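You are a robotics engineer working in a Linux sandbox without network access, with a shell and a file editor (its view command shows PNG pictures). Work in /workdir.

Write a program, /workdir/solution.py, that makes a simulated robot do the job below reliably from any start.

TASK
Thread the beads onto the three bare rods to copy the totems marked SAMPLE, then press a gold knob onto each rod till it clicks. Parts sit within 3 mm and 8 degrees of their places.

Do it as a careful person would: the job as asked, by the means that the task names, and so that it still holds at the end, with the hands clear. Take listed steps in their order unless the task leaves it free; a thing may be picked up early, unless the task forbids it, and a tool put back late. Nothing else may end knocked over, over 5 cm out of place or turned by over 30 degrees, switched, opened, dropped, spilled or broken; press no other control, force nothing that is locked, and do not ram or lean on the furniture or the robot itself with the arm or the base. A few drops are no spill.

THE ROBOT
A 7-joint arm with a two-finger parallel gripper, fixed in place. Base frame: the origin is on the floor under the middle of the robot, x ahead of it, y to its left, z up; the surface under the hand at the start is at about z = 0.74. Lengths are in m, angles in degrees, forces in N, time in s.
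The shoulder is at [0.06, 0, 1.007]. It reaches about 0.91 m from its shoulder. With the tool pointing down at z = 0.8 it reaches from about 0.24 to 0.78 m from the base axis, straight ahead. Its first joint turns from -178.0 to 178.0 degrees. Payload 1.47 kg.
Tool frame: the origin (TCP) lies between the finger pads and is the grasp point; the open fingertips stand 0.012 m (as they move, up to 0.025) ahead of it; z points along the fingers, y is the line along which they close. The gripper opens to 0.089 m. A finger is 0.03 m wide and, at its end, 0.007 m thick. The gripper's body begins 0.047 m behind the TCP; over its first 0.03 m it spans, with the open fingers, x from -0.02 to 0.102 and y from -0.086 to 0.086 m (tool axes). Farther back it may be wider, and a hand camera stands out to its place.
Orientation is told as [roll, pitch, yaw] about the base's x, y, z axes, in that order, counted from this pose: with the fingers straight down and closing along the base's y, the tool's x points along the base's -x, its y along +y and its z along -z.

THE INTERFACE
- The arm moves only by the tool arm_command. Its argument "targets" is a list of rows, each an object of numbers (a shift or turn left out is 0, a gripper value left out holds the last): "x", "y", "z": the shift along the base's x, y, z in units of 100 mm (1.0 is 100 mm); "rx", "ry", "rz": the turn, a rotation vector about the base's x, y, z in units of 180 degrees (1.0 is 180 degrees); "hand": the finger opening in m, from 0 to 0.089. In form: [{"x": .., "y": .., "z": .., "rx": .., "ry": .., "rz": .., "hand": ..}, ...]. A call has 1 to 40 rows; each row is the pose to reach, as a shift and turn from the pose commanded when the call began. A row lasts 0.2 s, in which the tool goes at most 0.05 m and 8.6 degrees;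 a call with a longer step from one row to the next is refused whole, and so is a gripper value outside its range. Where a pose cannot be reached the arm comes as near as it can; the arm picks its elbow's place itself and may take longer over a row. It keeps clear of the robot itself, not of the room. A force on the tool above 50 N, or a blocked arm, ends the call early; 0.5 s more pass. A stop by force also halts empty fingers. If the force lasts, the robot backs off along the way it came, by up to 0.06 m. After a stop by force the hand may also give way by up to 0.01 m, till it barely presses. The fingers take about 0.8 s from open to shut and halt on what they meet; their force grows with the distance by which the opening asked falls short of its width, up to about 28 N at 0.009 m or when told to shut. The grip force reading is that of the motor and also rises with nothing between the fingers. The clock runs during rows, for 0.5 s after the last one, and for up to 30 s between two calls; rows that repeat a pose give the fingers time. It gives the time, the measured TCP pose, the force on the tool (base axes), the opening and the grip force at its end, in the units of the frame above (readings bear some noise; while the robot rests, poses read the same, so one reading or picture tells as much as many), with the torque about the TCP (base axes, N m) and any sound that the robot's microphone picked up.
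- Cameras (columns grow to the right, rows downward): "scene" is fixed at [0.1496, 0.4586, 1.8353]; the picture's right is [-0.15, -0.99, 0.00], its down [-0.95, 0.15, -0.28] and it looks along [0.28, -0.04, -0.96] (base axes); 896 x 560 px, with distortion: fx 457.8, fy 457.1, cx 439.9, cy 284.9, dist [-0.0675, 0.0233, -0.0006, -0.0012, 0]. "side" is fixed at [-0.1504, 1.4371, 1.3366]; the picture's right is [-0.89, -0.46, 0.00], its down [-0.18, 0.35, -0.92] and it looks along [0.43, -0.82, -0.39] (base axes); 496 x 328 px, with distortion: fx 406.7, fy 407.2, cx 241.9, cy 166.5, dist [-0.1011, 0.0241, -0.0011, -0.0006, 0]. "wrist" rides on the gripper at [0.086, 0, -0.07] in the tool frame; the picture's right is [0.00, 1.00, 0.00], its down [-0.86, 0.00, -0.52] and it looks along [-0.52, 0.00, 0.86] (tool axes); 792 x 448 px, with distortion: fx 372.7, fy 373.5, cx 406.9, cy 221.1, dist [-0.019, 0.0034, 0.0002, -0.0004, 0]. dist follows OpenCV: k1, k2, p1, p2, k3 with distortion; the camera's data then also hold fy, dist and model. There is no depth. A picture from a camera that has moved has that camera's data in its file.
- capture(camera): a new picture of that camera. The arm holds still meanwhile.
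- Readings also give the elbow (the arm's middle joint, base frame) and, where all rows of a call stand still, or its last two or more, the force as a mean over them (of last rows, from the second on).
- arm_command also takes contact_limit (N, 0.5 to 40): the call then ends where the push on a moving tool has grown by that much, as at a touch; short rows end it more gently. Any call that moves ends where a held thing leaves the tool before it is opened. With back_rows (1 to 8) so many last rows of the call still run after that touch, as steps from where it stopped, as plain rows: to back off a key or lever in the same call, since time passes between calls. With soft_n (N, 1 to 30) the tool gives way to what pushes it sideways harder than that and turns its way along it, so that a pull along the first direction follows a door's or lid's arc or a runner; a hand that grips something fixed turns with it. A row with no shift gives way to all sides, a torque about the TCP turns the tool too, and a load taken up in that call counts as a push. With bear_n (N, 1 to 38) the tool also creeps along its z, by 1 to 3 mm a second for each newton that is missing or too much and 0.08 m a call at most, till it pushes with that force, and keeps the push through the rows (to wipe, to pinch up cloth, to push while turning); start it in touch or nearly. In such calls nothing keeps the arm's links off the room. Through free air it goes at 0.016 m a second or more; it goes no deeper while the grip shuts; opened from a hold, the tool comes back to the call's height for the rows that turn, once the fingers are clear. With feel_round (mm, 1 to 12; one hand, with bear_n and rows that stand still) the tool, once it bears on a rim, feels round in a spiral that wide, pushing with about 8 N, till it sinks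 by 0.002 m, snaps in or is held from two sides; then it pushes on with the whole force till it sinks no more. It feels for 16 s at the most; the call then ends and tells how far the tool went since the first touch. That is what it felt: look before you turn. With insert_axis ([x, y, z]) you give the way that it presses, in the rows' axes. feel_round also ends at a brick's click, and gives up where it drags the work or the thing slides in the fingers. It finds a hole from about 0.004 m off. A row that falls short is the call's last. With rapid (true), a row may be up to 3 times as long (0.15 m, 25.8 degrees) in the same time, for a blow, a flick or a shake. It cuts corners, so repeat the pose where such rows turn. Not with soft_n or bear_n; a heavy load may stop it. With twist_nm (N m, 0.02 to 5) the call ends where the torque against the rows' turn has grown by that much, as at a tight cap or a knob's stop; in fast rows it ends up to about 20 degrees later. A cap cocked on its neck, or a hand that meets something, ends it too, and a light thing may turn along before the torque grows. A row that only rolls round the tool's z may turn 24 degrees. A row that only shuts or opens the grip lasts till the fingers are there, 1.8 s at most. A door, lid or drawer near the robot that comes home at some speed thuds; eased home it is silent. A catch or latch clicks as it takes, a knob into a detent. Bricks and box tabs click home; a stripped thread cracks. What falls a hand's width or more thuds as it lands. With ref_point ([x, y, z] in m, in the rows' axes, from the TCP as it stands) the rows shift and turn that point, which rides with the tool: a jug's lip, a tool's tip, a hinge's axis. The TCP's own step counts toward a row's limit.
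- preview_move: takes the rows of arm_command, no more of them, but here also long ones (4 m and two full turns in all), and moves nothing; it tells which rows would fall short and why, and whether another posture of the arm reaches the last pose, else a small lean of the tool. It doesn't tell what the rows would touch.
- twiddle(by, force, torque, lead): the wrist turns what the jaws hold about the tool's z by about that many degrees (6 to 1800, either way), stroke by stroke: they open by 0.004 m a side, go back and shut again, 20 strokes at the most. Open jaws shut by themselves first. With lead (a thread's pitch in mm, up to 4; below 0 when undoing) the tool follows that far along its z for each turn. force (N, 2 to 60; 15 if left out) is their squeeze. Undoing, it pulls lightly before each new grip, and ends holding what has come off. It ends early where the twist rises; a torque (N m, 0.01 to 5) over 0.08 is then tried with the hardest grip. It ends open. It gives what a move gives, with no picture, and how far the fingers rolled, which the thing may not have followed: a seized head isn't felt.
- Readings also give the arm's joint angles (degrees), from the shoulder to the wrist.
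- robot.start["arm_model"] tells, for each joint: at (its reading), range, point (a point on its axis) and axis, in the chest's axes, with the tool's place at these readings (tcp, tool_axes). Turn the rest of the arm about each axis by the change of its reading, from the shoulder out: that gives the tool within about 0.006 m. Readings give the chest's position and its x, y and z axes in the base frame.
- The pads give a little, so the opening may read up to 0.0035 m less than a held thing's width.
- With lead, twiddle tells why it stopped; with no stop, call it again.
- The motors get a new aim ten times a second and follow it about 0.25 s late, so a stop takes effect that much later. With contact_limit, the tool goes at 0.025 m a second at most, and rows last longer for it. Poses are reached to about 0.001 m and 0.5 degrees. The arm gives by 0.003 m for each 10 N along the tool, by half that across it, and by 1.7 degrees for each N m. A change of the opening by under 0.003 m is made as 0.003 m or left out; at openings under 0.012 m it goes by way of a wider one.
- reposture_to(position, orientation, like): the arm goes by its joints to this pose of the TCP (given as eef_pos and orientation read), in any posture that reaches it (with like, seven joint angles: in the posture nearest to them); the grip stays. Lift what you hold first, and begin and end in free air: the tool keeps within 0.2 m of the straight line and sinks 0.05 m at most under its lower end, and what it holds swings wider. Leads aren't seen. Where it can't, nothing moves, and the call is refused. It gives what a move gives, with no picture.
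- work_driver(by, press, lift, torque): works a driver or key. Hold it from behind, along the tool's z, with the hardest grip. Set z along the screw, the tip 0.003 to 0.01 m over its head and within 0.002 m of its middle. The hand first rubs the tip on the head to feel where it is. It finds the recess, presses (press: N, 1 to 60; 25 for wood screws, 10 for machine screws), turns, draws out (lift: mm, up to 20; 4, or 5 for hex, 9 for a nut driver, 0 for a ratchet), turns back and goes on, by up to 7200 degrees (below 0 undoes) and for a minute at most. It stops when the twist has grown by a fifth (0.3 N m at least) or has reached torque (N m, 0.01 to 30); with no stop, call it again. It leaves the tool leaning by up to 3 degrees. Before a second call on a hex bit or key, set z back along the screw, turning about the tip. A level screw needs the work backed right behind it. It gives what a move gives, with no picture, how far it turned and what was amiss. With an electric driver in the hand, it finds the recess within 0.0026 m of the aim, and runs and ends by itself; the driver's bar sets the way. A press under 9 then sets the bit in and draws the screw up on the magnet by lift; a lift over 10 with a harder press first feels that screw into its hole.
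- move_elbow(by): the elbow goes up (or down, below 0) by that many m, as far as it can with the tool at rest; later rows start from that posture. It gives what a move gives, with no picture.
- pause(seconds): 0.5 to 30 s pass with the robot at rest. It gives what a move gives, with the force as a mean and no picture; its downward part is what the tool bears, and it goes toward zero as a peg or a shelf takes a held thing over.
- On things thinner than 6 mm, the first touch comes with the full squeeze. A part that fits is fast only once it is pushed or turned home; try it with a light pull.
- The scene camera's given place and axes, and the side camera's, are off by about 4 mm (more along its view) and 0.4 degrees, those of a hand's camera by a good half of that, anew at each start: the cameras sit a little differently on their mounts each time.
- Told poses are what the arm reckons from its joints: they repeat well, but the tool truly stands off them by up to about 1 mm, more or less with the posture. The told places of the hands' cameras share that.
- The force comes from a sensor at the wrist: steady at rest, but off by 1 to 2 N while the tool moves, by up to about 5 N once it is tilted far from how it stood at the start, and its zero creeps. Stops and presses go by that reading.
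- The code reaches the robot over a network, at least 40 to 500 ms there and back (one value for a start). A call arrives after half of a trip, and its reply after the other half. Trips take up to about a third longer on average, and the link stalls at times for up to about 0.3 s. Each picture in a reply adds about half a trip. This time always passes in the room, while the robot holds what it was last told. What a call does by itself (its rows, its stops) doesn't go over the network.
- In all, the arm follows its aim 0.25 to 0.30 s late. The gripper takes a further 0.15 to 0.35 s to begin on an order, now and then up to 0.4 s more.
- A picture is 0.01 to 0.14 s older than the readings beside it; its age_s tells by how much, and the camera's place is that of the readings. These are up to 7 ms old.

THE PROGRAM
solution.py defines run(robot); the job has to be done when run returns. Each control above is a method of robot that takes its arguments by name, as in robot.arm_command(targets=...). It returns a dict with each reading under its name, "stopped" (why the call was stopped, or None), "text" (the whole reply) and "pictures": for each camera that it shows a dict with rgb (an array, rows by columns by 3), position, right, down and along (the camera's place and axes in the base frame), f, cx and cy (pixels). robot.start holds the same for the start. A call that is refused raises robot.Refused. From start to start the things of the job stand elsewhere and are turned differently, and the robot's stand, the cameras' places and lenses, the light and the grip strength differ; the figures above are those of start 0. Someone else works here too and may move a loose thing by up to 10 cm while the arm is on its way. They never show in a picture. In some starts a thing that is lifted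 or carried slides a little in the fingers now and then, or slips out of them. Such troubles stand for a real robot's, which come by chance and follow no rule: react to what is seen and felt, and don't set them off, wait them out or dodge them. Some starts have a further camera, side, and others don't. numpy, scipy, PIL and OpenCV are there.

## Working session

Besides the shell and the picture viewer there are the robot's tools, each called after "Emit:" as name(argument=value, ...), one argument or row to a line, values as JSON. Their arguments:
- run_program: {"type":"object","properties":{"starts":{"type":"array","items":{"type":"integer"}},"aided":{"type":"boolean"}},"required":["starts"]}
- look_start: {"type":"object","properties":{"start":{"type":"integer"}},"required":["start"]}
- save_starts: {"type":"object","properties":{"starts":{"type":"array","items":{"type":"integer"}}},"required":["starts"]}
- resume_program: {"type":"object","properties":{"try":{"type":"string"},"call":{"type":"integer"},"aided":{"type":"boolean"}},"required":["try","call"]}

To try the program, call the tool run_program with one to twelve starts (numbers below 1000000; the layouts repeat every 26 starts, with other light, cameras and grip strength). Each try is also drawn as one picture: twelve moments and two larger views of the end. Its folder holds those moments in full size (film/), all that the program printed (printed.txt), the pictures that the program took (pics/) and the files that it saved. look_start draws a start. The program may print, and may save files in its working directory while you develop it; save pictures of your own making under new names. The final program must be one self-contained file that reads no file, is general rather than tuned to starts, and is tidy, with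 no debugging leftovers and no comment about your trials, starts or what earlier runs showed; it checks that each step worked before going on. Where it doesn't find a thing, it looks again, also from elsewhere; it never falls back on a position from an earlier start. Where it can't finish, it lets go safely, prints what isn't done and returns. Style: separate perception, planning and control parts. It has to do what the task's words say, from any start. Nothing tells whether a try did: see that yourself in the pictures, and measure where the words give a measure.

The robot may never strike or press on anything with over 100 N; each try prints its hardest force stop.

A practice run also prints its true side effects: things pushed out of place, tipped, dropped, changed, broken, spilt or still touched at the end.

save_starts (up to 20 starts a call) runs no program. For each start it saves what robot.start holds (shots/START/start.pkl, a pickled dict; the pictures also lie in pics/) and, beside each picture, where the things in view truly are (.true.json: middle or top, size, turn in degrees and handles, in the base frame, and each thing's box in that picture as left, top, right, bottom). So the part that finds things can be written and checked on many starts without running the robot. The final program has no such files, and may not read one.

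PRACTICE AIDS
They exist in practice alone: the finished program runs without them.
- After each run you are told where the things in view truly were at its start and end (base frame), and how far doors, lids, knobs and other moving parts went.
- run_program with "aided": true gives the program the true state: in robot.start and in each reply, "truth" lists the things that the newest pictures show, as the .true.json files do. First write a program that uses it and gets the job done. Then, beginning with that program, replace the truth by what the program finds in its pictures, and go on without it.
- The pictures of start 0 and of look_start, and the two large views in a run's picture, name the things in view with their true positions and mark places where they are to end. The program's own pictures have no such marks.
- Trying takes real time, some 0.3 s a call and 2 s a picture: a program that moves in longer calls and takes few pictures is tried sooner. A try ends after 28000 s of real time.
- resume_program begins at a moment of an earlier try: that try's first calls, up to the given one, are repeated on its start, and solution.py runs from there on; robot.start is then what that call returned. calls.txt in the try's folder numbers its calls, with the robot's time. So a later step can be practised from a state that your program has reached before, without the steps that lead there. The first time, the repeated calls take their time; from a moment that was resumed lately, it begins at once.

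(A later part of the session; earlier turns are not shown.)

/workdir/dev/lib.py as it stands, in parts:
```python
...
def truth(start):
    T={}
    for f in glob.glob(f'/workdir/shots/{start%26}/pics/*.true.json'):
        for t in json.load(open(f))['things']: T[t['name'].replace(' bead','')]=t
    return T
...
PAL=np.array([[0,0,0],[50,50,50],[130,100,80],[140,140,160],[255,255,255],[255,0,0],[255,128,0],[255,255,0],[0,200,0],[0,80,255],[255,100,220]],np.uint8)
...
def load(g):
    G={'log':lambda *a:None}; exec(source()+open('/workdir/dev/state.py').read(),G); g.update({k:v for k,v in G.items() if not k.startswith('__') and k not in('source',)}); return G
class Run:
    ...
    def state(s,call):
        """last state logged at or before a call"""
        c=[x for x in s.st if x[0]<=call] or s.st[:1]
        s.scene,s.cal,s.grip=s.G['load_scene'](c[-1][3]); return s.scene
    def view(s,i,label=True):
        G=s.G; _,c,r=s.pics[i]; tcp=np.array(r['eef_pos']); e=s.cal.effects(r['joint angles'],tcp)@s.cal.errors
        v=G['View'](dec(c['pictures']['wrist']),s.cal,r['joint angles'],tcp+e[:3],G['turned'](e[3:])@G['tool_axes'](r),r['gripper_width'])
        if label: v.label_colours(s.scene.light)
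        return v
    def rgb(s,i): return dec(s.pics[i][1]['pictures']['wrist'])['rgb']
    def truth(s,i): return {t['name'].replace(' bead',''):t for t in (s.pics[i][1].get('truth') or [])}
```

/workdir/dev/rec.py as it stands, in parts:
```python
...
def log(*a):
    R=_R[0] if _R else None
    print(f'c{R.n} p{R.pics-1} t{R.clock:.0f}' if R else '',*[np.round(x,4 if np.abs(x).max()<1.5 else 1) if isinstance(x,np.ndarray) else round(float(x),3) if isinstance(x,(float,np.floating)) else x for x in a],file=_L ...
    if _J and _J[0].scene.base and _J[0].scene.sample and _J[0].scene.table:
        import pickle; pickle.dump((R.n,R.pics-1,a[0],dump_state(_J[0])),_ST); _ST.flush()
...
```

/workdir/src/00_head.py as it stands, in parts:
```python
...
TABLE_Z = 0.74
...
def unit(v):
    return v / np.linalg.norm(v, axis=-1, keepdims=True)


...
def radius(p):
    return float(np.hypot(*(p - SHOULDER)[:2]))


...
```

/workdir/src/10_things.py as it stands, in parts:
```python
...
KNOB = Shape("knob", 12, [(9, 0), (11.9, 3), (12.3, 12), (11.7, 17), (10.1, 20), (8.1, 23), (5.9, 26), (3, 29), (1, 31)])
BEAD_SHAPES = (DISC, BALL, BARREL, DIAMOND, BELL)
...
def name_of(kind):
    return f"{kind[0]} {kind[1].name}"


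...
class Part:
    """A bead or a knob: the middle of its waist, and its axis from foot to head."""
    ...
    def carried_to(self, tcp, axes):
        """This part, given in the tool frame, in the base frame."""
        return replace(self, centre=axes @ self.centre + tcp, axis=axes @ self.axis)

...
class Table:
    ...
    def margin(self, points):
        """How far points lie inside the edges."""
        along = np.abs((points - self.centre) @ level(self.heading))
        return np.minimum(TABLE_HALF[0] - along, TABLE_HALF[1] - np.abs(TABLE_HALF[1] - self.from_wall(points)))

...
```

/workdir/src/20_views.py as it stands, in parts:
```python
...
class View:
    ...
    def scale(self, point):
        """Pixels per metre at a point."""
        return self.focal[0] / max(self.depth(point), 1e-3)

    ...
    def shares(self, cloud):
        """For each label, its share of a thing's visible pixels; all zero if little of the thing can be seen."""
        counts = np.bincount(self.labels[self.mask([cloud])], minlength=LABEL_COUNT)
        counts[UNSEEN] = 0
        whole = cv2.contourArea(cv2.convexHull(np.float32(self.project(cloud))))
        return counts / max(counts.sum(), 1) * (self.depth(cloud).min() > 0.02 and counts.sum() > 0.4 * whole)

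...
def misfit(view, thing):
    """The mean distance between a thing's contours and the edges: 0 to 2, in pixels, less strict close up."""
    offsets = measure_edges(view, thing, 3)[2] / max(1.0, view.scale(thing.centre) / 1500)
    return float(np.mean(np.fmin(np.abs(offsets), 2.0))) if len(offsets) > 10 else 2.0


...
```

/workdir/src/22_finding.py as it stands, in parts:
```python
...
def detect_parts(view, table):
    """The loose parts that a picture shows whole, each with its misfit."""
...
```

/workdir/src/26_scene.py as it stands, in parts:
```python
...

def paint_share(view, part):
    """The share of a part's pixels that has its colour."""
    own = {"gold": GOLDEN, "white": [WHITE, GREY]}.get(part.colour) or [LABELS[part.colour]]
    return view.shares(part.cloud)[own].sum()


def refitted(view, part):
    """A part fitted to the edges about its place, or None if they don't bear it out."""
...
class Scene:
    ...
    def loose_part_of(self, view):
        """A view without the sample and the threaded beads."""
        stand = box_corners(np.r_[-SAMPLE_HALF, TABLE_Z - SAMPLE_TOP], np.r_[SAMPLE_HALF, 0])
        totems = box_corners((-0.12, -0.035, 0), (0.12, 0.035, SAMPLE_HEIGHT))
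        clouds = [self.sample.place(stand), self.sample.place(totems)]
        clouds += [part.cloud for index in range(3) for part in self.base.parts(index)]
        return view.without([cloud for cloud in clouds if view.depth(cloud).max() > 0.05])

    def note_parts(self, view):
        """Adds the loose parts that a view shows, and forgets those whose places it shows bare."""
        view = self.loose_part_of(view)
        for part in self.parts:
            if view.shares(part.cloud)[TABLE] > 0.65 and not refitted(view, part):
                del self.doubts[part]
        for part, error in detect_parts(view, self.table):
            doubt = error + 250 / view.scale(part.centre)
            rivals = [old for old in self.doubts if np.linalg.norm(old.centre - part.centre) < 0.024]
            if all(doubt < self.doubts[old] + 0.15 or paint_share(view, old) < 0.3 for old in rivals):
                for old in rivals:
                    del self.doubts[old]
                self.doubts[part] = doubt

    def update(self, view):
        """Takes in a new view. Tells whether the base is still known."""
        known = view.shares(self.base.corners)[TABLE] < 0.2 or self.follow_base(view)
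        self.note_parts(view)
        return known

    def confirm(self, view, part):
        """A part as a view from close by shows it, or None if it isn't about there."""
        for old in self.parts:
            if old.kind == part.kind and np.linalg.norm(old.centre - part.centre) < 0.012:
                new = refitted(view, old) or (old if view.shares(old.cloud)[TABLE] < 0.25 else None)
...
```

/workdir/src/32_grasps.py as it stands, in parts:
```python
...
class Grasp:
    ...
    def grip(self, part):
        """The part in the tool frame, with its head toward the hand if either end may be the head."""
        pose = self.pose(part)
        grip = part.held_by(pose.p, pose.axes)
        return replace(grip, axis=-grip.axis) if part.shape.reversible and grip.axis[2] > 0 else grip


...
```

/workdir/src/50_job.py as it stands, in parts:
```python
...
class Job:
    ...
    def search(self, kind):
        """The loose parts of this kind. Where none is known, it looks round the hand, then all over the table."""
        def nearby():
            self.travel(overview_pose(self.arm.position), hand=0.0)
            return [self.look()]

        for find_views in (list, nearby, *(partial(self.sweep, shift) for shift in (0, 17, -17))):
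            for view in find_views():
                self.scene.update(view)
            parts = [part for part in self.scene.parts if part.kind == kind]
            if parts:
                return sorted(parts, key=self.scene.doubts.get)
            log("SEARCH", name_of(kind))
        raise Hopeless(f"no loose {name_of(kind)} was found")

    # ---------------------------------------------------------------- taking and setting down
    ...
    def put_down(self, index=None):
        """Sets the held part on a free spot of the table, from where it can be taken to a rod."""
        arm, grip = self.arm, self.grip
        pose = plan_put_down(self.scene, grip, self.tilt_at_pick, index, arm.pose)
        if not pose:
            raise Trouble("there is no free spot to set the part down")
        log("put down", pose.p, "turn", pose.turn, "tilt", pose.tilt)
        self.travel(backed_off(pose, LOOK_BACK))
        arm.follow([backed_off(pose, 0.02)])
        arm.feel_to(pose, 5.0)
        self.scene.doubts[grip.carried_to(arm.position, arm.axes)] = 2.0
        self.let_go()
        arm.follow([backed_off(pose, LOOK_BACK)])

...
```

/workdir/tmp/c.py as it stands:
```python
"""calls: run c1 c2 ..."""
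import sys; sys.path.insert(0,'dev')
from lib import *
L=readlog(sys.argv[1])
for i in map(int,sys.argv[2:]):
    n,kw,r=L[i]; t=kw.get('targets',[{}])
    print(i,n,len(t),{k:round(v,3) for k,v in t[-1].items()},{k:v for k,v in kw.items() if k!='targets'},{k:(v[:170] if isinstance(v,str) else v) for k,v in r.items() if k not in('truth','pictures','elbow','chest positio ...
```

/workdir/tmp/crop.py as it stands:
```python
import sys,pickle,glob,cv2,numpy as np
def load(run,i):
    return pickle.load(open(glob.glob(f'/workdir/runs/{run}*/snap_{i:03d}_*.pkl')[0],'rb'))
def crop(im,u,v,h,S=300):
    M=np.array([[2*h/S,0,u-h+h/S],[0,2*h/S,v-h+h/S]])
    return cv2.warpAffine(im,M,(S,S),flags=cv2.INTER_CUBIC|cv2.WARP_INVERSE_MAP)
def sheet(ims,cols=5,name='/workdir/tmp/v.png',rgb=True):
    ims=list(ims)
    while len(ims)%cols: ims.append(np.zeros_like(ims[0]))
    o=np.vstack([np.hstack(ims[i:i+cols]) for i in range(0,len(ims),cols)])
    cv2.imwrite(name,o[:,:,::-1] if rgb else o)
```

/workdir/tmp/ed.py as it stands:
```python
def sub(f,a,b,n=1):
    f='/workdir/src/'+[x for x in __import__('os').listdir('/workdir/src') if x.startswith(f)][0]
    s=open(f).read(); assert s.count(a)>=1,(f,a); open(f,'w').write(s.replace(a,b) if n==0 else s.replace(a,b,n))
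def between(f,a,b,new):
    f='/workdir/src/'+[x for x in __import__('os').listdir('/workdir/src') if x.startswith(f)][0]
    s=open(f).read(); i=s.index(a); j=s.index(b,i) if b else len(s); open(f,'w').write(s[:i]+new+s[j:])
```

Emit:
run_program(
  starts=[81,86,105,106,109,110],
  aided=true,
)

```text
start 81: the program ran to its end; ended at 909 s after 547 calls; force stops 0; side effects: none; picture: runs/019_start81/film.png
truly, at the start (base frame, m): totem base middle [0.386, 0.49, 0.829], turned -137.0 degrees; green bell bead middle [0.091, 0.449, 0.752], turned -16.0 degrees; white ball bead middle [0.583, 0.492, 0.756], turned -46.0 degrees; pink disc bead middle [0.421, 0.387, 0.746], turned -165.0 degrees; yellow barrel bead middle [0.305, 0.571, 0.754], turned 19.0 degrees; blue diamond bead middle [0.348, 0.311, 0.752], turned -138.0 degrees; blue bell bead middle [0.194, 0.607, 0.752], turned 26.0 degrees; yellow disc bead middle [0.549, 0.33, 0.746], turned 180.0 degrees; red ball bead middle [0.014, 0.699, 0.756], turned -170.0 degrees; white disc bead middle [-0.047, 0.764, 0.746], turned -28.0 degrees; green barrel bead middle [-0.113, 0.593, 0.754], turned -4.0 degrees; pink diamond bead middle [0.4, 0.658, 0.752], turned -128.0 degrees; blue disc bead middle [0.276, 0.282, 0.746], turned -39.0 degrees; orange bell bead middle [0.21, 0.493, 0.752], turned -16.0 degrees; blue barrel bead middle [0.073, 0.624, 0.754], turned 61.0 degrees; white diamond bead middle [0.199, 0.377, 0.752], turned -160.0 degrees
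truly, at the end (base frame, m): totem base middle [0.386, 0.49, 0.829], turned -137.0 degrees; green bell bead middle [0.448, 0.548, 0.772], turned -110.0 degrees; white ball bead middle [0.448, 0.549, 0.8], turned -24.0 degrees; pink disc bead middle [0.448, 0.549, 0.822], turned -157.0 degrees; yellow barrel bead middle [0.448, 0.549, 0.842], turned 5.0 degrees; blue diamond bead middle [0.448, 0.548, 0.868], turned -136.0 degrees; blue bell bead middle [0.386, 0.49, 0.772], turned 0.0 degrees; yellow disc bead middle [0.387, 0.49, 0.79], turned -157.0 degrees; red ball bead middle [0.386, 0.49, 0.812], turned 161.0 degrees; white disc bead middle [0.387, 0.49, 0.834], turned -70.0 degrees; green barrel bead middle [0.386, 0.49, 0.854], turned -49.0 degrees; pink diamond bead middle [0.386, 0.49, 0.88], turned -135.0 degrees; blue disc bead middle [0.386, 0.49, 0.898], turned -35.0 degrees; orange bell bead middle [0.325, 0.432, 0.772], turned 0.0 degrees; blue barrel bead middle [0.325, 0.432, 0.798], turned 47.0 degrees; white diamond bead middle [0.324, 0.432, 0.824], turned -148.0 degrees
All three totems are built and their knobs have clicked.

start 86: the program ran to its end; ended at 824 s after 513 calls; force stops 0; side effects: none; picture: runs/019_start86/film.png
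truly, at the start (base frame, m): totem base middle [0.737, 0.215, 0.829], turned -136.0 degrees; green bell bead middle [0.318, 0.656, 0.752], turned -6.0 degrees; white ball bead middle [0.75, 0.059, 0.756], turned -64.0 degrees; pink disc bead middle [0.645, 0.055, 0.746], turned -40.0 degrees; yellow barrel bead middle [0.37, 0.096, 0.754], turned 112.0 degrees; blue diamond bead middle [0.519, 0.109, 0.752], turned 150.0 degrees; blue bell bead middle [0.422, 0.33, 0.752], turned 129.0 degrees; yellow disc bead middle [0.442, 0.054, 0.746], turned 21.0 degrees; red ball bead middle [0.173, 0.669, 0.756], turned -149.0 degrees; white disc bead middle [0.116, 0.472, 0.746], turned 118.0 degrees; green barrel bead middle [0.17, 0.308, 0.754], turned -126.0 degrees; pink diamond bead middle [0.569, 0.377, 0.752], turned -84.0 degrees; blue disc bead middle [0.431, 0.173, 0.746], turned -78.0 degrees; orange bell bead middle [0.337, 0.35, 0.752], turned -140.0 degrees; blue barrel bead middle [0.387, 0.575, 0.754], turned -176.0 degrees; white diamond bead middle [0.452, 0.478, 0.752], turned -47.0 degrees
truly, at the end (base frame, m): totem base middle [0.737, 0.215, 0.829], turned -136.0 degrees; green bell bead middle [0.675, 0.157, 0.772], turned -63.0 degrees; white ball bead middle [0.676, 0.156, 0.8], turned -70.0 degrees; pink disc bead middle [0.676, 0.156, 0.822], turned -58.0 degrees; yellow barrel bead middle [0.676, 0.156, 0.842], turned 96.0 degrees; blue diamond bead middle [0.675, 0.156, 0.868], turned 150.0 degrees; blue bell bead middle [0.737, 0.216, 0.772], turned 56.0 degrees; yellow disc bead middle [0.737, 0.216, 0.79], turned -34.0 degrees; red ball bead middle [0.737, 0.215, 0.812], turned 147.0 degrees; white disc bead middle [0.737, 0.216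, 0.834], turned -6.0 degrees; green barrel bead middle [0.737, 0.215, 0.854], turned 96.0 degrees; pink diamond bead middle [0.737, 0.215, 0.88], turned -104.0 degrees; blue disc bead middle [0.737, 0.215, 0.898], turned -147.0 degrees; orange bell bead middle [0.799, 0.274, 0.772], turned 139.0 degrees; blue barrel bead middle [0.799, 0.273, 0.798], turned 117.0 degrees; white diamond bead middle [0.799, 0.273, 0.824], turned -125.0 degrees
Not done: right totem: stopped in row 2: the held thing left the tool; the commanded pose is now the measured one

start 105: the program ran to its end; ended at 896 s after 576 calls; force stops 0; side effects: none; picture: runs/019_start105/film.png
truly, at the start (base frame, m): totem base middle [0.269, 0.481, 0.829], turned -45.0 degrees; green bell bead middle [0.107, 0.579, 0.752], turned 58.0 degrees; white ball bead middle [0.523, 0.493, 0.756], turned 111.0 degrees; pink disc bead middle [0.483, 0.557, 0.746], turned -130.0 degrees; yellow barrel bead middle [0.094, 0.417, 0.754], turned -40.0 degrees; blue diamond bead middle [0.286, 0.27, 0.752], turned -87.0 degrees; blue bell bead middle [0.02, 0.52, 0.752], turned 113.0 degrees; yellow disc bead middle [0.548, 0.224, 0.746], turned -28.0 degrees; red ball bead middle [0.172, 0.66, 0.756], turned -104.0 degrees; white disc bead middle [0.276, 0.596, 0.746], turned -127.0 degrees; green barrel bead middle [0.232, 0.795, 0.754], turned -32.0 degrees; pink diamond bead middle [0.419, 0.279, 0.752], turned 31.0 degrees; blue disc bead middle [0.578, 0.361, 0.746], turned 80.0 degrees; orange bell bead middle [0.37, 0.337, 0.752], turned 137.0 degrees; blue barrel bead middle [0.163, 0.411, 0.754], turned 36.0 degrees; white diamond bead middle [0.381, 0.502, 0.752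], turned 29.0 degrees
truly, at the end (base frame, m): totem base middle [0.269, 0.481, 0.829], turned -45.0 degrees; green bell bead middle [0.209, 0.54, 0.772], turned 44.0 degrees; white ball bead middle [0.21, 0.541, 0.8], turned 136.0 degrees; pink disc bead middle [0.209, 0.541, 0.822], turned -78.0 degrees; yellow barrel bead middle [0.208, 0.541, 0.842], turned -52.0 degrees; blue diamond bead middle [0.209, 0.541, 0.868], turned -63.0 degrees; blue bell bead middle [0.269, 0.481, 0.772], turned 83.0 degrees; yellow disc bead middle [0.269, 0.481, 0.79], turned 11.0 degrees; red ball bead middle [0.268, 0.481, 0.812], turned -122.0 degrees; white disc bead middle [0.268, 0.481, 0.834], turned -116.0 degrees; green barrel bead middle [0.269, 0.481, 0.854], turned -54.0 degrees; pink diamond bead middle [0.269, 0.481, 0.88], turned 59.0 degrees; blue disc bead middle [0.269, 0.481, 0.898], turned 111.0 degrees; orange bell bead middle [0.329, 0.421, 0.772], turned 168.0 degrees; blue barrel bead middle [0.329, 0.421, 0.798], turned 37.0 degrees; white diamond bead middle [0.328, 0.421, 0.824], turned -32.0 degrees
All three totems are built and their knobs have clicked.

start 106: the program ran to its end; ended at 879 s after 515 calls; force stops 0; side effects: none; picture: runs/019_start106/film.png
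truly, at the start (base frame, m): totem base middle [0.34, 0.481, 0.829], turned -45.0 degrees; green bell bead middle [0.066, 0.803, 0.752], turned 36.0 degrees; white ball bead middle [0.656, 0.577, 0.756], turned 8.0 degrees; pink disc bead middle [0.368, 0.293, 0.746], turned 27.0 degrees; yellow barrel bead middle [0.107, 0.443, 0.754], turned -33.0 degrees; blue diamond bead middle [0.392, 0.612, 0.752], turned 93.0 degrees; blue bell bead middle [0.232, 0.447, 0.752], turned 55.0 degrees; yellow disc bead middle [0.647, 0.228, 0.746], turned -33.0 degrees; red ball bead middle [0.17, 0.576, 0.756], turned -111.0 degrees; white disc bead middle [0.193, 0.729, 0.746], turned 133.0 degrees; green barrel bead middle [0.355, 0.723, 0.754], turned -28.0 degrees; pink diamond bead middle [0.66, 0.351, 0.752], turned 136.0 degrees; blue disc bead middle [0.473, 0.261, 0.746], turned -55.0 degrees; orange bell bead middle [0.499, 0.505, 0.752], turned -105.0 degrees; blue barrel bead middle [0.059, 0.679, 0.754], turned -58.0 degrees; white diamond bead middle [0.3, 0.394, 0.752], turned 154.0 degrees
truly, at the end (base frame, m): totem base middle [0.339, 0.481, 0.829], turned -45.0 degrees; green bell bead middle [0.066, 0.803, 0.752], turned 36.0 degrees; white ball bead middle [0.656, 0.577, 0.756], turned 8.0 degrees; pink disc bead middle [0.368, 0.293, 0.746], turned 27.0 degrees; yellow barrel bead middle [0.107, 0.443, 0.754], turned -33.0 degrees; blue diamond bead middle [0.392, 0.612, 0.752], turned 93.0 degrees; blue bell bead middle [0.34, 0.481, 0.772], turned 18.0 degrees; yellow disc bead middle [0.339, 0.481, 0.79], turned 2.0 degrees; red ball bead middle [0.34, 0.481, 0.812], turned -141.0 degrees; white disc bead middle [0.34, 0.481, 0.834], turned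 129.0 degrees; green barrel bead middle [0.339, 0.481, 0.854], turned -9.0 degrees; pink diamond bead middle [0.339, 0.481, 0.88], turned 163.0 degrees; blue disc bead middle [0.339, 0.481, 0.898], turned -27.0 degrees; orange bell bead middle [0.399, 0.42, 0.772], turned -159.0 degrees; blue barrel bead middle [0.399, 0.421, 0.798], turned -155.0 degrees; white diamond bead middle [0.399, 0.42, 0.824], turned 133.0 degrees
Not done: left totem: the green bell could not be put on its rod

start 109: the program ran to its end; ended at 872 s after 530 calls; force stops 0; side effects: none; picture: runs/019_start109/film.png
truly, at the start (base frame, m): totem base middle [0.437, 0.3, 0.829], turned -88.0 degrees; green bell bead middle [0.503, 0.683, 0.752], turned 47.0 degrees; white ball bead middle [0.536, 0.215, 0.756], turned -153.0 degrees; pink disc bead middle [0.363, 0.042, 0.746], turned 18.0 degrees; yellow barrel bead middle [0.298, 0.112, 0.754], turned 24.0 degrees; blue diamond bead middle [0.451, 0.119, 0.752], turned 6.0 degrees; blue bell bead middle [0.414, 0.476, 0.752], turned 23.0 degrees; yellow disc bead middle [0.561, -0.073, 0.746], turned -93.0 degrees; red ball bead middle [0.303, 0.195, 0.756], turned 2.0 degrees; white disc bead middle [0.231, 0.534, 0.746], turned -111.0 degrees; green barrel bead middle [0.516, 0.504, 0.754], turned -155.0 degrees; pink diamond bead middle [0.285, 0.036, 0.752], turned -87.0 degrees; blue disc bead middle [0.64, 0.098, 0.746], turned 166.0 degrees; orange bell bead middle [0.304, 0.303, 0.752], turned -2.0 degrees; blue barrel bead middle [0.525, 0.406, 0.754], turned 112.0 degrees; white diamond bead middle [0.547, 0.321, 0.752], turned -130.0 degrees
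truly, at the end (base frame, m): totem base middle [0.431, 0.295, 0.829], turned -86.0 degrees; green bell bead middle [0.503, 0.683, 0.752], turned 47.0 degrees; white ball bead middle [0.536, 0.215, 0.756], turned -153.0 degrees; pink disc bead middle [0.363, 0.042, 0.746], turned 18.0 degrees; yellow barrel bead middle [0.298, 0.112, 0.754], turned 24.0 degrees; blue diamond bead middle [0.451, 0.119, 0.752], turned 6.0 degrees; blue bell bead middle [0.431, 0.295, 0.772], turned 0.0 degrees; yellow disc bead middle [0.43, 0.295, 0.79], turned -40.0 degrees; red ball bead middle [0.43, 0.295, 0.812], turned 11.0 degrees; white disc bead middle [0.43, 0.295, 0.834], turned -146.0 degrees; green barrel bead middle [0.431, 0.295, 0.854], turned -163.0 degrees; pink diamond bead middle [0.431, 0.295, 0.88], turned -56.0 degrees; blue disc bead middle [0.43, 0.295, 0.898], turned -163.0 degrees; orange bell bead middle [0.438, 0.21, 0.772], turned -10.0 degrees; blue barrel bead middle [0.437, 0.21, 0.798], turned 121.0 degrees; white diamond bead middle [0.437, 0.21, 0.824], turned -123.0 degrees
Not done: left totem: the green bell could not be put on its rod
Not done: middle totem: the gold knob could not be put on its rod

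start 110: the program ran to its end; ended at 856 s after 498 calls; force stops 0; side effects: none; picture: runs/019_start110/film.png
truly, at the start (base frame, m): totem base middle [0.398, 0.375, 0.829], turned 121.0 degrees; green bell bead middle [0.13, 0.616, 0.752], turned 166.0 degrees; white ball bead middle [0.538, 0.179, 0.756], turned -60.0 degrees; pink disc bead middle [0.73, 0.288, 0.746], turned 113.0 degrees; yellow barrel bead middle [0.289, 0.336, 0.754], turned 118.0 degrees; blue diamond bead middle [0.573, 0.441, 0.752], turned 155.0 degrees; blue bell bead middle [0.037, 0.566, 0.752], turned 118.0 degrees; yellow disc bead middle [0.707, 0.171, 0.746], turned -33.0 degrees; red ball bead middle [0.229, 0.639, 0.756], turned 139.0 degrees; white disc bead middle [0.388, 0.58, 0.746], turned -123.0 degrees; green barrel bead middle [0.527, 0.556, 0.754], turned -75.0 degrees; pink diamond bead middle [0.417, 0.07, 0.752], turned 101.0 degrees; blue disc bead middle [0.644, 0.229, 0.746], turned -69.0 degrees; orange bell bead middle [0.476, 0.126, 0.752], turned -101.0 degrees; blue barrel bead middle [0.306, 0.672, 0.754], turned 137.0 degrees; white diamond bead middle [0.238, 0.373, 0.752], turned 48.0 degrees
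truly, at the end (base frame, m): totem base middle [0.398, 0.375, 0.829], turned 121.0 degrees; green bell bead middle [0.354, 0.449, 0.772], turned 151.0 degrees; white ball bead middle [0.354, 0.448, 0.8], turned -21.0 degrees; pink disc bead middle [0.354, 0.448, 0.822], turned 177.0 degrees; yellow barrel bead middle [0.354, 0.449, 0.842], turned 60.0 degrees; blue diamond bead middle [0.354, 0.449, 0.868], turned 171.0 degrees; blue bell bead middle [0.398, 0.375, 0.772], turned 75.0 degrees; yellow disc bead middle [0.398, 0.375, 0.79], turned -2.0 degrees; red ball bead middle [0.398, 0.375, 0.812], turned 111.0 degrees; white disc bead middle [0.398, 0.375, 0.834], turned -137.0 degrees; green barrel bead middle [0.398, 0.376, 0.854], turned -49.0 degrees; pink diamond bead middle [0.398, 0.376, 0.88], turned 138.0 degrees; blue disc bead middle [0.398, 0.376, 0.898], turned -42.0 degrees; orange bell bead middle [0.441, 0.303, 0.772], turned -142.0 degrees; blue barrel bead middle [0.441, 0.303, 0.798], turned 136.0 degrees; white diamond bead middle [0.441, 0.302, 0.824], turned -36.0 degrees
All three totems are built and their knobs have clicked.
```

```bash
cd /workdir && python3 tmp/e.py 019
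```

```text
== 019_start105
<c24p9 base 3.0 1.5 m0.33> sample ok grbel. whbal. pidis. yebar. bldia{4:-0.1,0.8 0N}. blbel.
 c154p33 HEARD thud yedis. rebal. whdis. grbar(t35).
 c241p50 LOOK AGAIN pidia. bldis. orbel{5:0.5,0.6 0N}. blbar. whdia. grdis{5:-0.2,0.6 4N}. yebal. gokno(t48)
 c398p80 TROUBLE something is in the way at the gold knob gokno(t42)
 c401p81 TROUBLE something is in the way at the gold knob gokno(t36)<c413p84 base -0.0 0.1 m0.89>{6:0.3,1.3 4N} press0.0 0.0 snap pressed-0.5 -0.0 -2.3 -1.9 -2.4 19 gokno(t48)
 c439p86 TROUBLE something is in the way at the gold knob gokno(t10) put gokno(t30)<c465p91 free -2.6><c465p91 base 1.9 0.6 m0.50><c465p91 fit 0.15 off 4.4 0>
 c486p91 NOT IN 2.567<c489p92 free 0.6><c489p92 fit 0.17 off 5.7 14>
 c501p93 NOT IN 0.551{5:0.2,0.2 7N} press0.0 0.0 snap pressed0.5 -0.0 -2.6 -0.3 -2.1 18 gokno(t20) put gokno(t48)
 c549p99 STOPPED stopped in row 6: the arm was blocked (arm near the robot's body); the commanded pose is now the measured one
 c549p99 TROUBLE stopped in row 6: the arm was blocked (arm near the robot's body); the commanded pose is now the measured one
 c551p99 STOPPED stopped in row 1: the arm was blocked (arm near the robot's body); the commanded pose is now the measured one{4:-0.6,-0.3 0N} press0.0 0.0 snap pressed0.2 -0.2 -2.3 -1.3 -2.0 18
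== 019_start106
<c24p9 base 2.3 0.6 m0.19> sample ok grbel(t30)
 c29p11 TROUBLE the green bell is not where it was
 c30p11 SEARCH green bell grbel(t30)
 c35p13 TROUBLE the green bell is not where it was
 c36p13 SEARCH green bell grbel(t30)
 c41p15 TROUBLE the green bell is not where it was
 c42p15 SEARCH green bell grbel(t30)
 c47p17 TROUBLE the green bell is not where it was
 c48p17 SEARCH green bell grbel(t30)
 c53p19 TROUBLE the green bell is not where it was
 c54p19 SEARCH green bell grbel(t30)
 c59p21 TROUBLE the green bell is not where it was
 c60p21 SEARCH green bell grbel(t30)
 c65p23 TROUBLE the green bell is not where it was
 c66p23 SEARCH green bell grbel(t30)
 c71p25 TROUBLE the green bell is not where it was
 c72p25 GIVEN UP 0 the green bell could not be put on its rod blbel. yedis. rebal{4:0.6,-0.1 0N}. whdis(t10). grbar(t20). pidia. bldis{5:-1.1,0.7 4N}. orbel. blbar[-2,0]
 c266p61 LOOK AGAIN whdia(t10){4:-0.6,0.4 0N}. grdis^{4:-0.6,-0.5 0N}. yebal. gokno(t48)
 c365p77 NOT IN 5.115<c368p78 free -0.3><c368p78 fit 0.15 off 6.4 17>{7:0.9,-0.1 6N} press0.0 0.0 snap pressed0.7 -0.2 -11 0.7 -2.6 17 gokno(t28) put gokno(t30)^<c425p85 base -3.0 2.7 m0.93><c425p85 fit 0.26 off 4.4 1>
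 c433p85 NOT IN -0.268<c436p86 base 0.3 -0.0 m0.93>
 c457p86 NOT IN 2.763<c460p87 free -0.7><c460p87 base -0.2 0.2 m0.93><c460p87 fit 0.20 off 6.3 16><c463p88 base 1.5 -1.1 m1.04>^^^<c481p95 base 3.7 -1.9 m0.36><c484p96 base 0.4 -1.2 m0.98>
 c489p96 NOT IN -1.024<c492p97 base -0.1 0.1 m0.97>{5:1.2,-0.2 6N}<c504p98 base -1.8 1.1 m0.73> press0.0 0.0 snap pressed0.5 -0.1 -2.7 0.3 -0.6 18
== 019_start109
^<c25p9 base -2.9 -1.6 m0.33> sample ok grbel(t30)
 c30p11 TROUBLE the green bell is not where it was
 c31p11 SEARCH green bell grbel(t30)
 c36p13 TROUBLE the green bell is not where it was
 c37p13 SEARCH green bell
 c40p14 SEARCH green bell^^ grbel(t30)
 c59p22 TROUBLE the green bell is not where it was
 c60p22 SEARCH green bell grbel(t30)
 c65p24 TROUBLE the green bell is not where it was
 c66p24 SEARCH green bell
 c69p25 SEARCH green bell^^ grbel(t30)
 c88p33 TROUBLE the green bell is not where it was
 c89p33 SEARCH green bell grbel(t30)
 c94p35 TROUBLE the green bell is not where it was
 c95p35 SEARCH green bell grbel(t30)
 c100p37 TROUBLE the green bell is not where it was
 c101p37 SEARCH green bell grbel(t30)
 c106p39 TROUBLE the green bell is not where it was
 c107p39 GIVEN UP 0 the green bell could not be put on its rod blbel. yedis. rebal. whdis{5:-0.2,0.3 4N}. grbar. pidia(t-10). bldis{6:-1.1,-0.6 4N}. orbel. blbar{5:-0.6,-0.1 4N}. whdia. grdis. yebal. gokno(t42)
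 c374p89 TROUBLE the fingers met something on their way to the gold knob gokno(t42)
 c381p91 TROUBLE the fingers met something on their way to the gold knob gokno(t42)
 c388p93 TROUBLE the fingers met something on their way to the gold knob gokno(t42)
 c396p95 TROUBLE the fingers met something on their way to the gold knob gokno(t42)
 c403p97 TROUBLE the fingers met something on their way to the gold knob gokno(t42)
 c411p99 TROUBLE the fingers met something on their way to the gold knob gokno(t42)
 c419p101 TROUBLE the fingers met something on their way to the gold knob gokno(t42)
 c427p103 TROUBLE the fingers met something on their way to the gold knob
 c429p103 GIVEN UP 1 the gold knob could not be put on its rod gokno(t42)
 c436p105 TROUBLE the fingers met something on their way to the gold knob gokno(t42)
 c444p107 TROUBLE the fingers met something on their way to the gold knob gokno(t42)
 c452p109 TROUBLE the fingers met something on their way to the gold knob gokno(t42)
 c460p111 TROUBLE the fingers met something on their way to the gold knob gokno(t42)
 c468p113 TROUBLE the fingers met something on their way to the gold knob gokno(t42)
 c476p115 TROUBLE the fingers met something on their way to the gold knob gokno(t36)^<c490p118 base 0.5 -0.7 m1.39><c505p125 base -5.8 -4.6 m0.40> press0.0 0.0 snap pressed0.1 0.6 -3.0 -2.3 0.6 16
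== 019_start110
<c24p9 base -1.1 3.2 m0.31> sample ok grbel{5:1.3,0.0 0N}.
 c49p14 SEARCH white ball whbal. pidis(t10){5:-0.3,-0.0 4N}. yebar. bldia. blbel.
 c157p34 HEARD thud yedis{5:-0.5,-0.8 4N}. rebal. whdis. grbar(t10){5:-0.9,0.1 3N}. pidia. bldis. orbel. blbar(t10). whdia^{6:1.0,0.4 2N}. grdis. yebal(t20). gokno(t48)^^{4:0.3,0.0 3N} press0.0 0.0 snap pressed-0.5 0.3 -2.4 -1.5 -1.7 17 gokno(t48){5:0.6,-0.1 3N} press0.0 0.0 snap pressed0.4 -0.5 -2.2 -0.6 -1.7 17 gokno(t36){5:1.2,0.0 2N} press0.0 0.0 snap pressed0.2 -0.1 -2.7 0.1 -0.5 17
== 019_start81
^<c25p9 base 2.8 -0.5 m0.25> sample ok grbel(t10){6:1.6,0.0 4N}. whbal(t10){4:-0.1,-1.1 3N}[-2,1] pidis(t10). yebar(t10). bldia. blbel.
 c156p33 HEARD thud yedis<c169p37 fit 0.57 off 1.7 4>{4:0.2,0.7 1N}. rebal<c190p41 free 2.8><c190p41 fit 0.21 off 3.1 2>. whdis(t20). grbar. pidia(t10). bldis. orbel{5:-0.3,-0.6 4N}. blbar. whdia. grdis. yebal. gokno put^ gokno(t42){4:0.6,0.8 2N} press0.0 0.0 snap pressed0.0 -0.5 -2.5 -1.3 -1.2 16 gokno(t20) put gokno(t30)
 c462p88 TROUBLE stopped in row 4: the held thing left the tool; the commanded pose is now the measured one
 c462p88 LOST [0.3346 0.6762 0.834] gokno(t48) press0.0 0.0 snap pressed0.2 0.1 -2.5 -0.4 -1.9 14
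 c496p92 SEARCH gold knob gokno put gokno(t30){5:1.1,0.2 3N} press0.0 0.0 snap pressed0.5 -0.1 -2.6 0.9 1.2 15
== 019_start86
<c27p10 base 2.3 -3.8 m0.34> sample ok orbel(t30)<c41p14 free 1.4>.
 c49p14 HEARD thud blbar(t25). whdia(t25)<c84p22 free 0.8>{5:0.6,0.2 0N}. grdis(t30). yebal(t30){5:0.0,-1.3 0N}. blbel(t15){5:1.8,-0.9 2N}.
 c159p34 HEARD thud yedis(t15). rebal(t15)<c193p42 free 1.7>. whdis(t15){4:1.2,0.6 1N}. grbar(t15){5:0.9,-0.2 1N}. pidia(t15). bldis(t15). grbel(t15)<c301p62 free 1.3>. whbal. pidis. yebar. bldia. gokno(t48) press0.0 24 snap
 c428p83 GIVEN UP 2 stopped in row 2: the held thing left the tool; the commanded pose is now the measured one gokno(t48){4:0.6,0.3 0N} press0.0 8.0 snap pressed-0.2 -0.6 -2.3 -0.3 -0.1 17 gokno put gokno(t48){6:1.9,0.4 2N} press0.0 0.0 snap pressed0.3 0.0 -2.3 -2.3 -1.8 18
```

```bash
cd /workdir && cat > tmp/a.py <<'E'
import sys; sys.path.insert(0,'dev')
from lib import *
G=load(globals())
ims=[]
for run,c,p in (('019_start106',28,11),('019_start109',29,11)):
    R=Run(G,run); s=R.state(c); v=R.view(p)
    part=[x for x in s.parts if name_of(x.kind)=='green bell'][0]
    print(part.centre,R.truth(p).get('green bell'),s.table.margin(part.centre),v.tcp,[(name_of(q.kind),q.centre,e) for q,e in detect_parts(s.loose_part_of(v),s.table)], v.shares(part.cloud), refitted(v,part), radius(part.centre))
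    ims+=[v.rgb[:,100:700],PAL[s.loose_part_of(v).labels][:,100:700]]
sheet(ims,2)
E
python3 tmp/a.py
```

```text
[0.0637 0.8036 0.745 ] {'name': 'green bell bead', 'centre': [0.066, 0.803, 0.752], 'size': [0.048, 0.048, 0.024], 'yaw': 36.0, 'tilt': 0, 'foot_top_z': [0.74, 0.764]} 0.17935604280439377 [0.0645 0.7848 0.9902] [('gold knob', array([0.2567, 0.7492, 0.7523]), 0.3564804898597663), ('green barrel', array([0.3531, 0.7231, 0.754 ]), 0.347355197910597), ('green diamond', array([0.0643, 0.8036, 0.752 ]), 0.30924287556491076), ('blue barrel', array([0.0567, 0.6781, 0.754 ]), 0.3413049081149934)] [0.     0.1907 0.0131 0.0065 0.0019 0.     0.     0.     0.7879 0.     0.    ] Part(colour='green', shape=<Shape object at 0x7f8707cb6fd0>, centre=array([0.0642, 0.803 , 0.745 ]), axis=array([0., 0., 1.])) 0.8036323300171722
[0.505  0.6833 0.745 ] {'name': 'green bell bead', 'centre': [0.503, 0.683, 0.752], 'size': [0.048, 0.048, 0.024], 'yaw': 47.0, 'tilt': 0, 'foot_top_z': [0.74, 0.764]} 0.21665047733535736 [0.4837 0.6513 0.9899] [('gold knob', array([0.3933, 0.6255, 0.7523]), 0.6094353284919635), ('gold knob', array([0.6382, 0.4791, 0.7523]), 0.6020549877546728), ('green diamond', array([0.5045, 0.6832, 0.752 ]), 0.19303547682981176)] [0.     0.1396 0.     0.     0.0126 0.     0.     0.     0.8478 0.     0.    ] Part(colour='green', shape=<Shape object at 0x7f8707cb6fd0>, centre=array([0.5044, 0.6832, 0.745 ]), axis=array([0., 0., 1.])) 0.8154606895240144
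```

View /workdir/tmp/v.png

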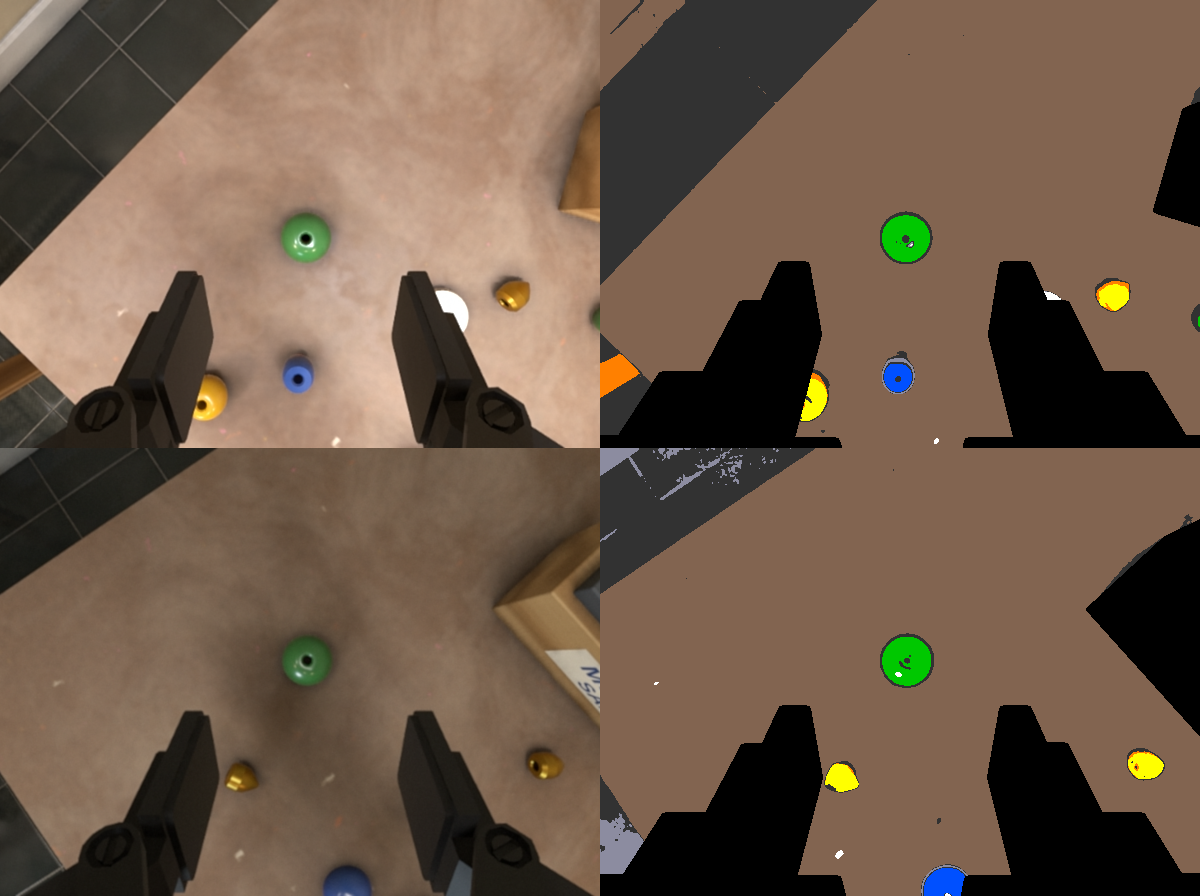

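```bash
cd /workdir && cat > tmp/a.py <<'E'
import sys; sys.path.insert(0,'dev')
from lib import *
G=load(globals())
n=0
for run in sys.argv[1:]:
    R=Run(G,run)
    for p in range(len(R.pics)):
        c=R.pics[p][0]; s=R.state(c)
        if R.grip: continue
        v=s.loose_part_of(R.view(p)); T=R.truth(p)
        for q,e in detect_parts(v,s.table):
            near=[t for t in T.values() if np.linalg.norm(np.array(t['centre'][:2])-q.centre[:2])<0.015 and 'bead' in t['name']]
            n+=bool(near)
            if near and (near[0]['name']!=name_of(q.kind)+' bead' or not q.upright) and near[0]['centre'][2]<0.76:
                col,sh=near[0]['name'].split()[:2]; sh=[x for x in BEAD_SHAPES if x.name==sh][0]
                true=Part(col,sh,np.r_[near[0]['centre'][:2],TABLE_Z+sh.waist]); r=refitted(v,true)
                print(run[-3:],p,near[0]['name'],'->',name_of(q.kind),'' if q.upright else 'LYING',f'{e:.2f} vs {misfit(v,r) if r else 2:.2f} scale {v.scale(q.centre):.0f} facing {unit(v.position-q.centre)[2]:.2f}')
print(n)
E
(python3 tmp/a.py 019_start105 019_start106 019_start109 > tmp/o1.txt &  python3 tmp/a.py 019_start110 019_start81 019_start86 > tmp/o2.txt; wait); cat tmp/o1.txt tmp/o2.txt
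```

```text
105 1 blue barrel bead -> white barrel  0.49 vs 0.49 scale 827 facing 0.98
105 9 white ball bead -> white ball LYING 0.50 vs 0.20 scale 794 facing 0.67
106 1 yellow barrel bead -> gold knob LYING 0.82 vs 0.39 scale 825 facing 0.92
106 3 orange bell bead -> gold knob LYING 0.71 vs 0.21 scale 818 facing 0.75
106 11 green bell bead -> green diamond  0.31 vs 0.35 scale 1084 facing 1.00
106 13 green bell bead -> green diamond  0.33 vs 0.35 scale 1087 facing 1.00
106 15 green bell bead -> green diamond  0.28 vs 0.39 scale 1086 facing 1.00
106 17 green bell bead -> green diamond  0.31 vs 0.35 scale 1086 facing 1.00
106 19 green bell bead -> green diamond  0.33 vs 0.35 scale 1086 facing 1.00
106 21 green bell bead -> green diamond  0.31 vs 0.36 scale 1084 facing 1.00
106 23 green bell bead -> green diamond  0.33 vs 0.33 scale 1086 facing 1.00
106 25 green bell bead -> green diamond  0.30 vs 0.36 scale 1087 facing 1.00
109 2 white ball bead -> white ball LYING 0.52 vs 0.22 scale 812 facing 0.70
109 11 green bell bead -> green diamond  0.19 vs 0.33 scale 1083 facing 1.00
109 13 green bell bead -> green diamond  0.17 vs 0.33 scale 1087 facing 1.00
109 22 green bell bead -> green diamond  0.19 vs 0.35 scale 1086 facing 1.00
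109 24 green bell bead -> green diamond  0.17 vs 0.38 scale 1089 facing 1.00
109 26 white ball bead -> white ball LYING 0.71 vs 0.26 scale 816 facing 0.70
109 33 green bell bead -> green diamond  0.22 vs 0.39 scale 1088 facing 1.00
109 35 green bell bead -> green diamond  0.19 vs 0.38 scale 1087 facing 1.00
109 37 green bell bead -> green diamond  0.21 vs 0.36 scale 1086 facing 1.00
109 39 green bell bead -> green diamond  0.19 vs 0.36 scale 1087 facing 1.00
769
t81 39 blue barrel bead -> white barrel  0.76 vs 0.74 scale 1178 facing 0.93
t86 1 white diamond bead -> white bell  0.47 vs 0.61 scale 868 facing 0.91
t86 9 yellow disc bead -> yellow ball LYING 0.84 vs 0.21 scale 1035 facing 0.78
t86 20 white diamond bead -> white bell  0.22 vs 0.27 scale 1088 facing 1.00
t86 32 yellow barrel bead -> gold knob LYING 0.60 vs 0.32 scale 950 facing 0.74
536
```

```bash
cd /workdir && python3 - <<'E'
import sys; sys.path.insert(0,'tmp')
from ed import *
between('26','        for part, error in detect_parts(view, self.table):','    def update','''        for part, error in detect_parts(view, self.table):
            rivals = [old for old in self.doubts if np.linalg.norm(old.centre - part.centre) < 0.024]
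            if not any(self.stands(old, view, part, error) for old in rivals):
                for old in rivals:
                    del self.doubts[old]
                self.doubts[part] = doubt_of(view, part, error)

    def stands(self, old, view, new, error):
        """Tells whether a known part holds its place against a new sighting. From straight above, some shapes look alike."""
        if self.doubts[old] >= UNSURE or paint_share(view, old) < 0.3:
            return False
        rival = (old.kind, old.upright) != (new.kind, new.upright) and refitted(view, old)
        return doubt_of(view, new, error) > self.doubts[old] + 0.15 or rival and misfit(view, rival) < error + 0.25

    def distrust_parts(self):
        self.doubts = dict.fromkeys(self.doubts, UNSURE)

''')
sub('26','''

def paint_share''','''UNSURE = 2.0  # the doubt at which any new sighting replaces a part


def doubt_of(view, part, error):
    return error + 250 / view.scale(part.centre)


def paint_share''')
sub('50','''self.scene.doubts[grip.carried_to(arm.position, arm.axes)] = 2.0''','''self.scene.doubts[grip.carried_to(arm.position, arm.axes)] = UNSURE''')
sub('50','''            log("SEARCH", name_of(kind))
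''','''            log("SEARCH", name_of(kind))
            self.scene.distrust_parts()
''')
E
grep -n "pick gold" runs/019_start109/dev.txt | head -3 | cut -c1-120;  python3 tmp/c.py 019_start109 373 374 381| cut -c1-700; cat > tmp/a.py <<'E'
import sys; sys.path.insert(0,'dev')
from lib import *
G=load(globals())
ims=[]
R=Run(G,'019_start109'); s=R.state(373)
for p in (88,89):
    v=R.view(p); ims.append(v.rgb[:,100:700])
print([(name_of(q.kind),q.centre,q.axis) for q in s.parts if q.shape is KNOB], s.base.centre,s.base.heading)
sheet(ims,2)
E
python3 tmp/a.py
```

```text
192:c368 p87 t630 pick gold knob [0.3923 0.6263 0.7523] turn 57.692 tilt 42
194:c375 p89 t643 pick gold knob [0.3922 0.6263 0.7523] turn 59.478 tilt 42
196:c382 p91 t654 pick gold knob [0.3923 0.6262 0.7523] turn 59.187 tilt 42
373 arm_command 2 {'x': -0.053, 'y': 0.092, 'z': -0.269, 'rx': 0.0, 'ry': -0.0, 'rz': 0.004} {} {'eef_pos': [0.4041, 0.605, 0.8039], 'orientation': [-0.1, 42.0, -59.1], 'ft_force': [-0.2, 0.6, 0.5], 'gripper_width': 0.0389, 'joint angles': [21.3, 57.4, 42.1, 84.4, 10.8, 36.0, -85.3], "joints allow a turn about the tool's z of": [280.0, -120.0]}
374 arm_command 9 {'x': -0.066, 'y': 0.111, 'z': -0.337, 'rx': 0.0, 'ry': -0.0, 'rz': -0.0} {'contact_limit': 8.0} {'eef_pos': [0.4038, 0.6209, 0.7848], 'orientation': [1.8, 42.4, -58.1], 'ft_force': [-0.4, 0.6, 0.4], 'gripper_width': 0.0389, 'joint angles': [23.8, 61.3, 41.5, 81.1, 9.9, 33.7, -85.9], "joints allow a turn about the tool's z of": [280.0, -120.0], 'the forearm leant on something, up to 33 N': '', 'hardest press of base, trunk or arm so far': '32 N'}
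381 arm_command 9 {'x': -0.063, 'y': 0.111, 'z': -0.335, 'rx': 0.0, 'ry': -0.0, 'rz': 0.0} {'contact_limit': 8.0} {'eef_pos': [0.404, 0.62, 0.7844], 'orientation': [1.9, 42.3, -58.6], 'ft_force': [0.0, 0.9, 0.5], 'gripper_width': 0.0389, 'joint angles': [24.1, 60.6, 40.8, 81.9, 11.1, 32.9, -86.2], "joints allow a turn about the tool's z of": [280.0, -120.0], 'the forearm leant on something, up to 35 N': '', 'hardest press of base, trunk or arm so far': '32 N'}
[('gold knob', array([0.6375, 0.4795, 0.7523]), array([ 0.752 , -0.6403, -0.1564])), ('gold knob', array([0.3031, 0.383 , 0.7523]), array([-0.1237, -0.9799, -0.1564])), ('gold knob', array([0.3923, 0.6263, 0.7523]), array([ 0.4779, -0.8644, -0.1564]))] [0.4387 0.2997 0.76  ] 272.101268204226
```

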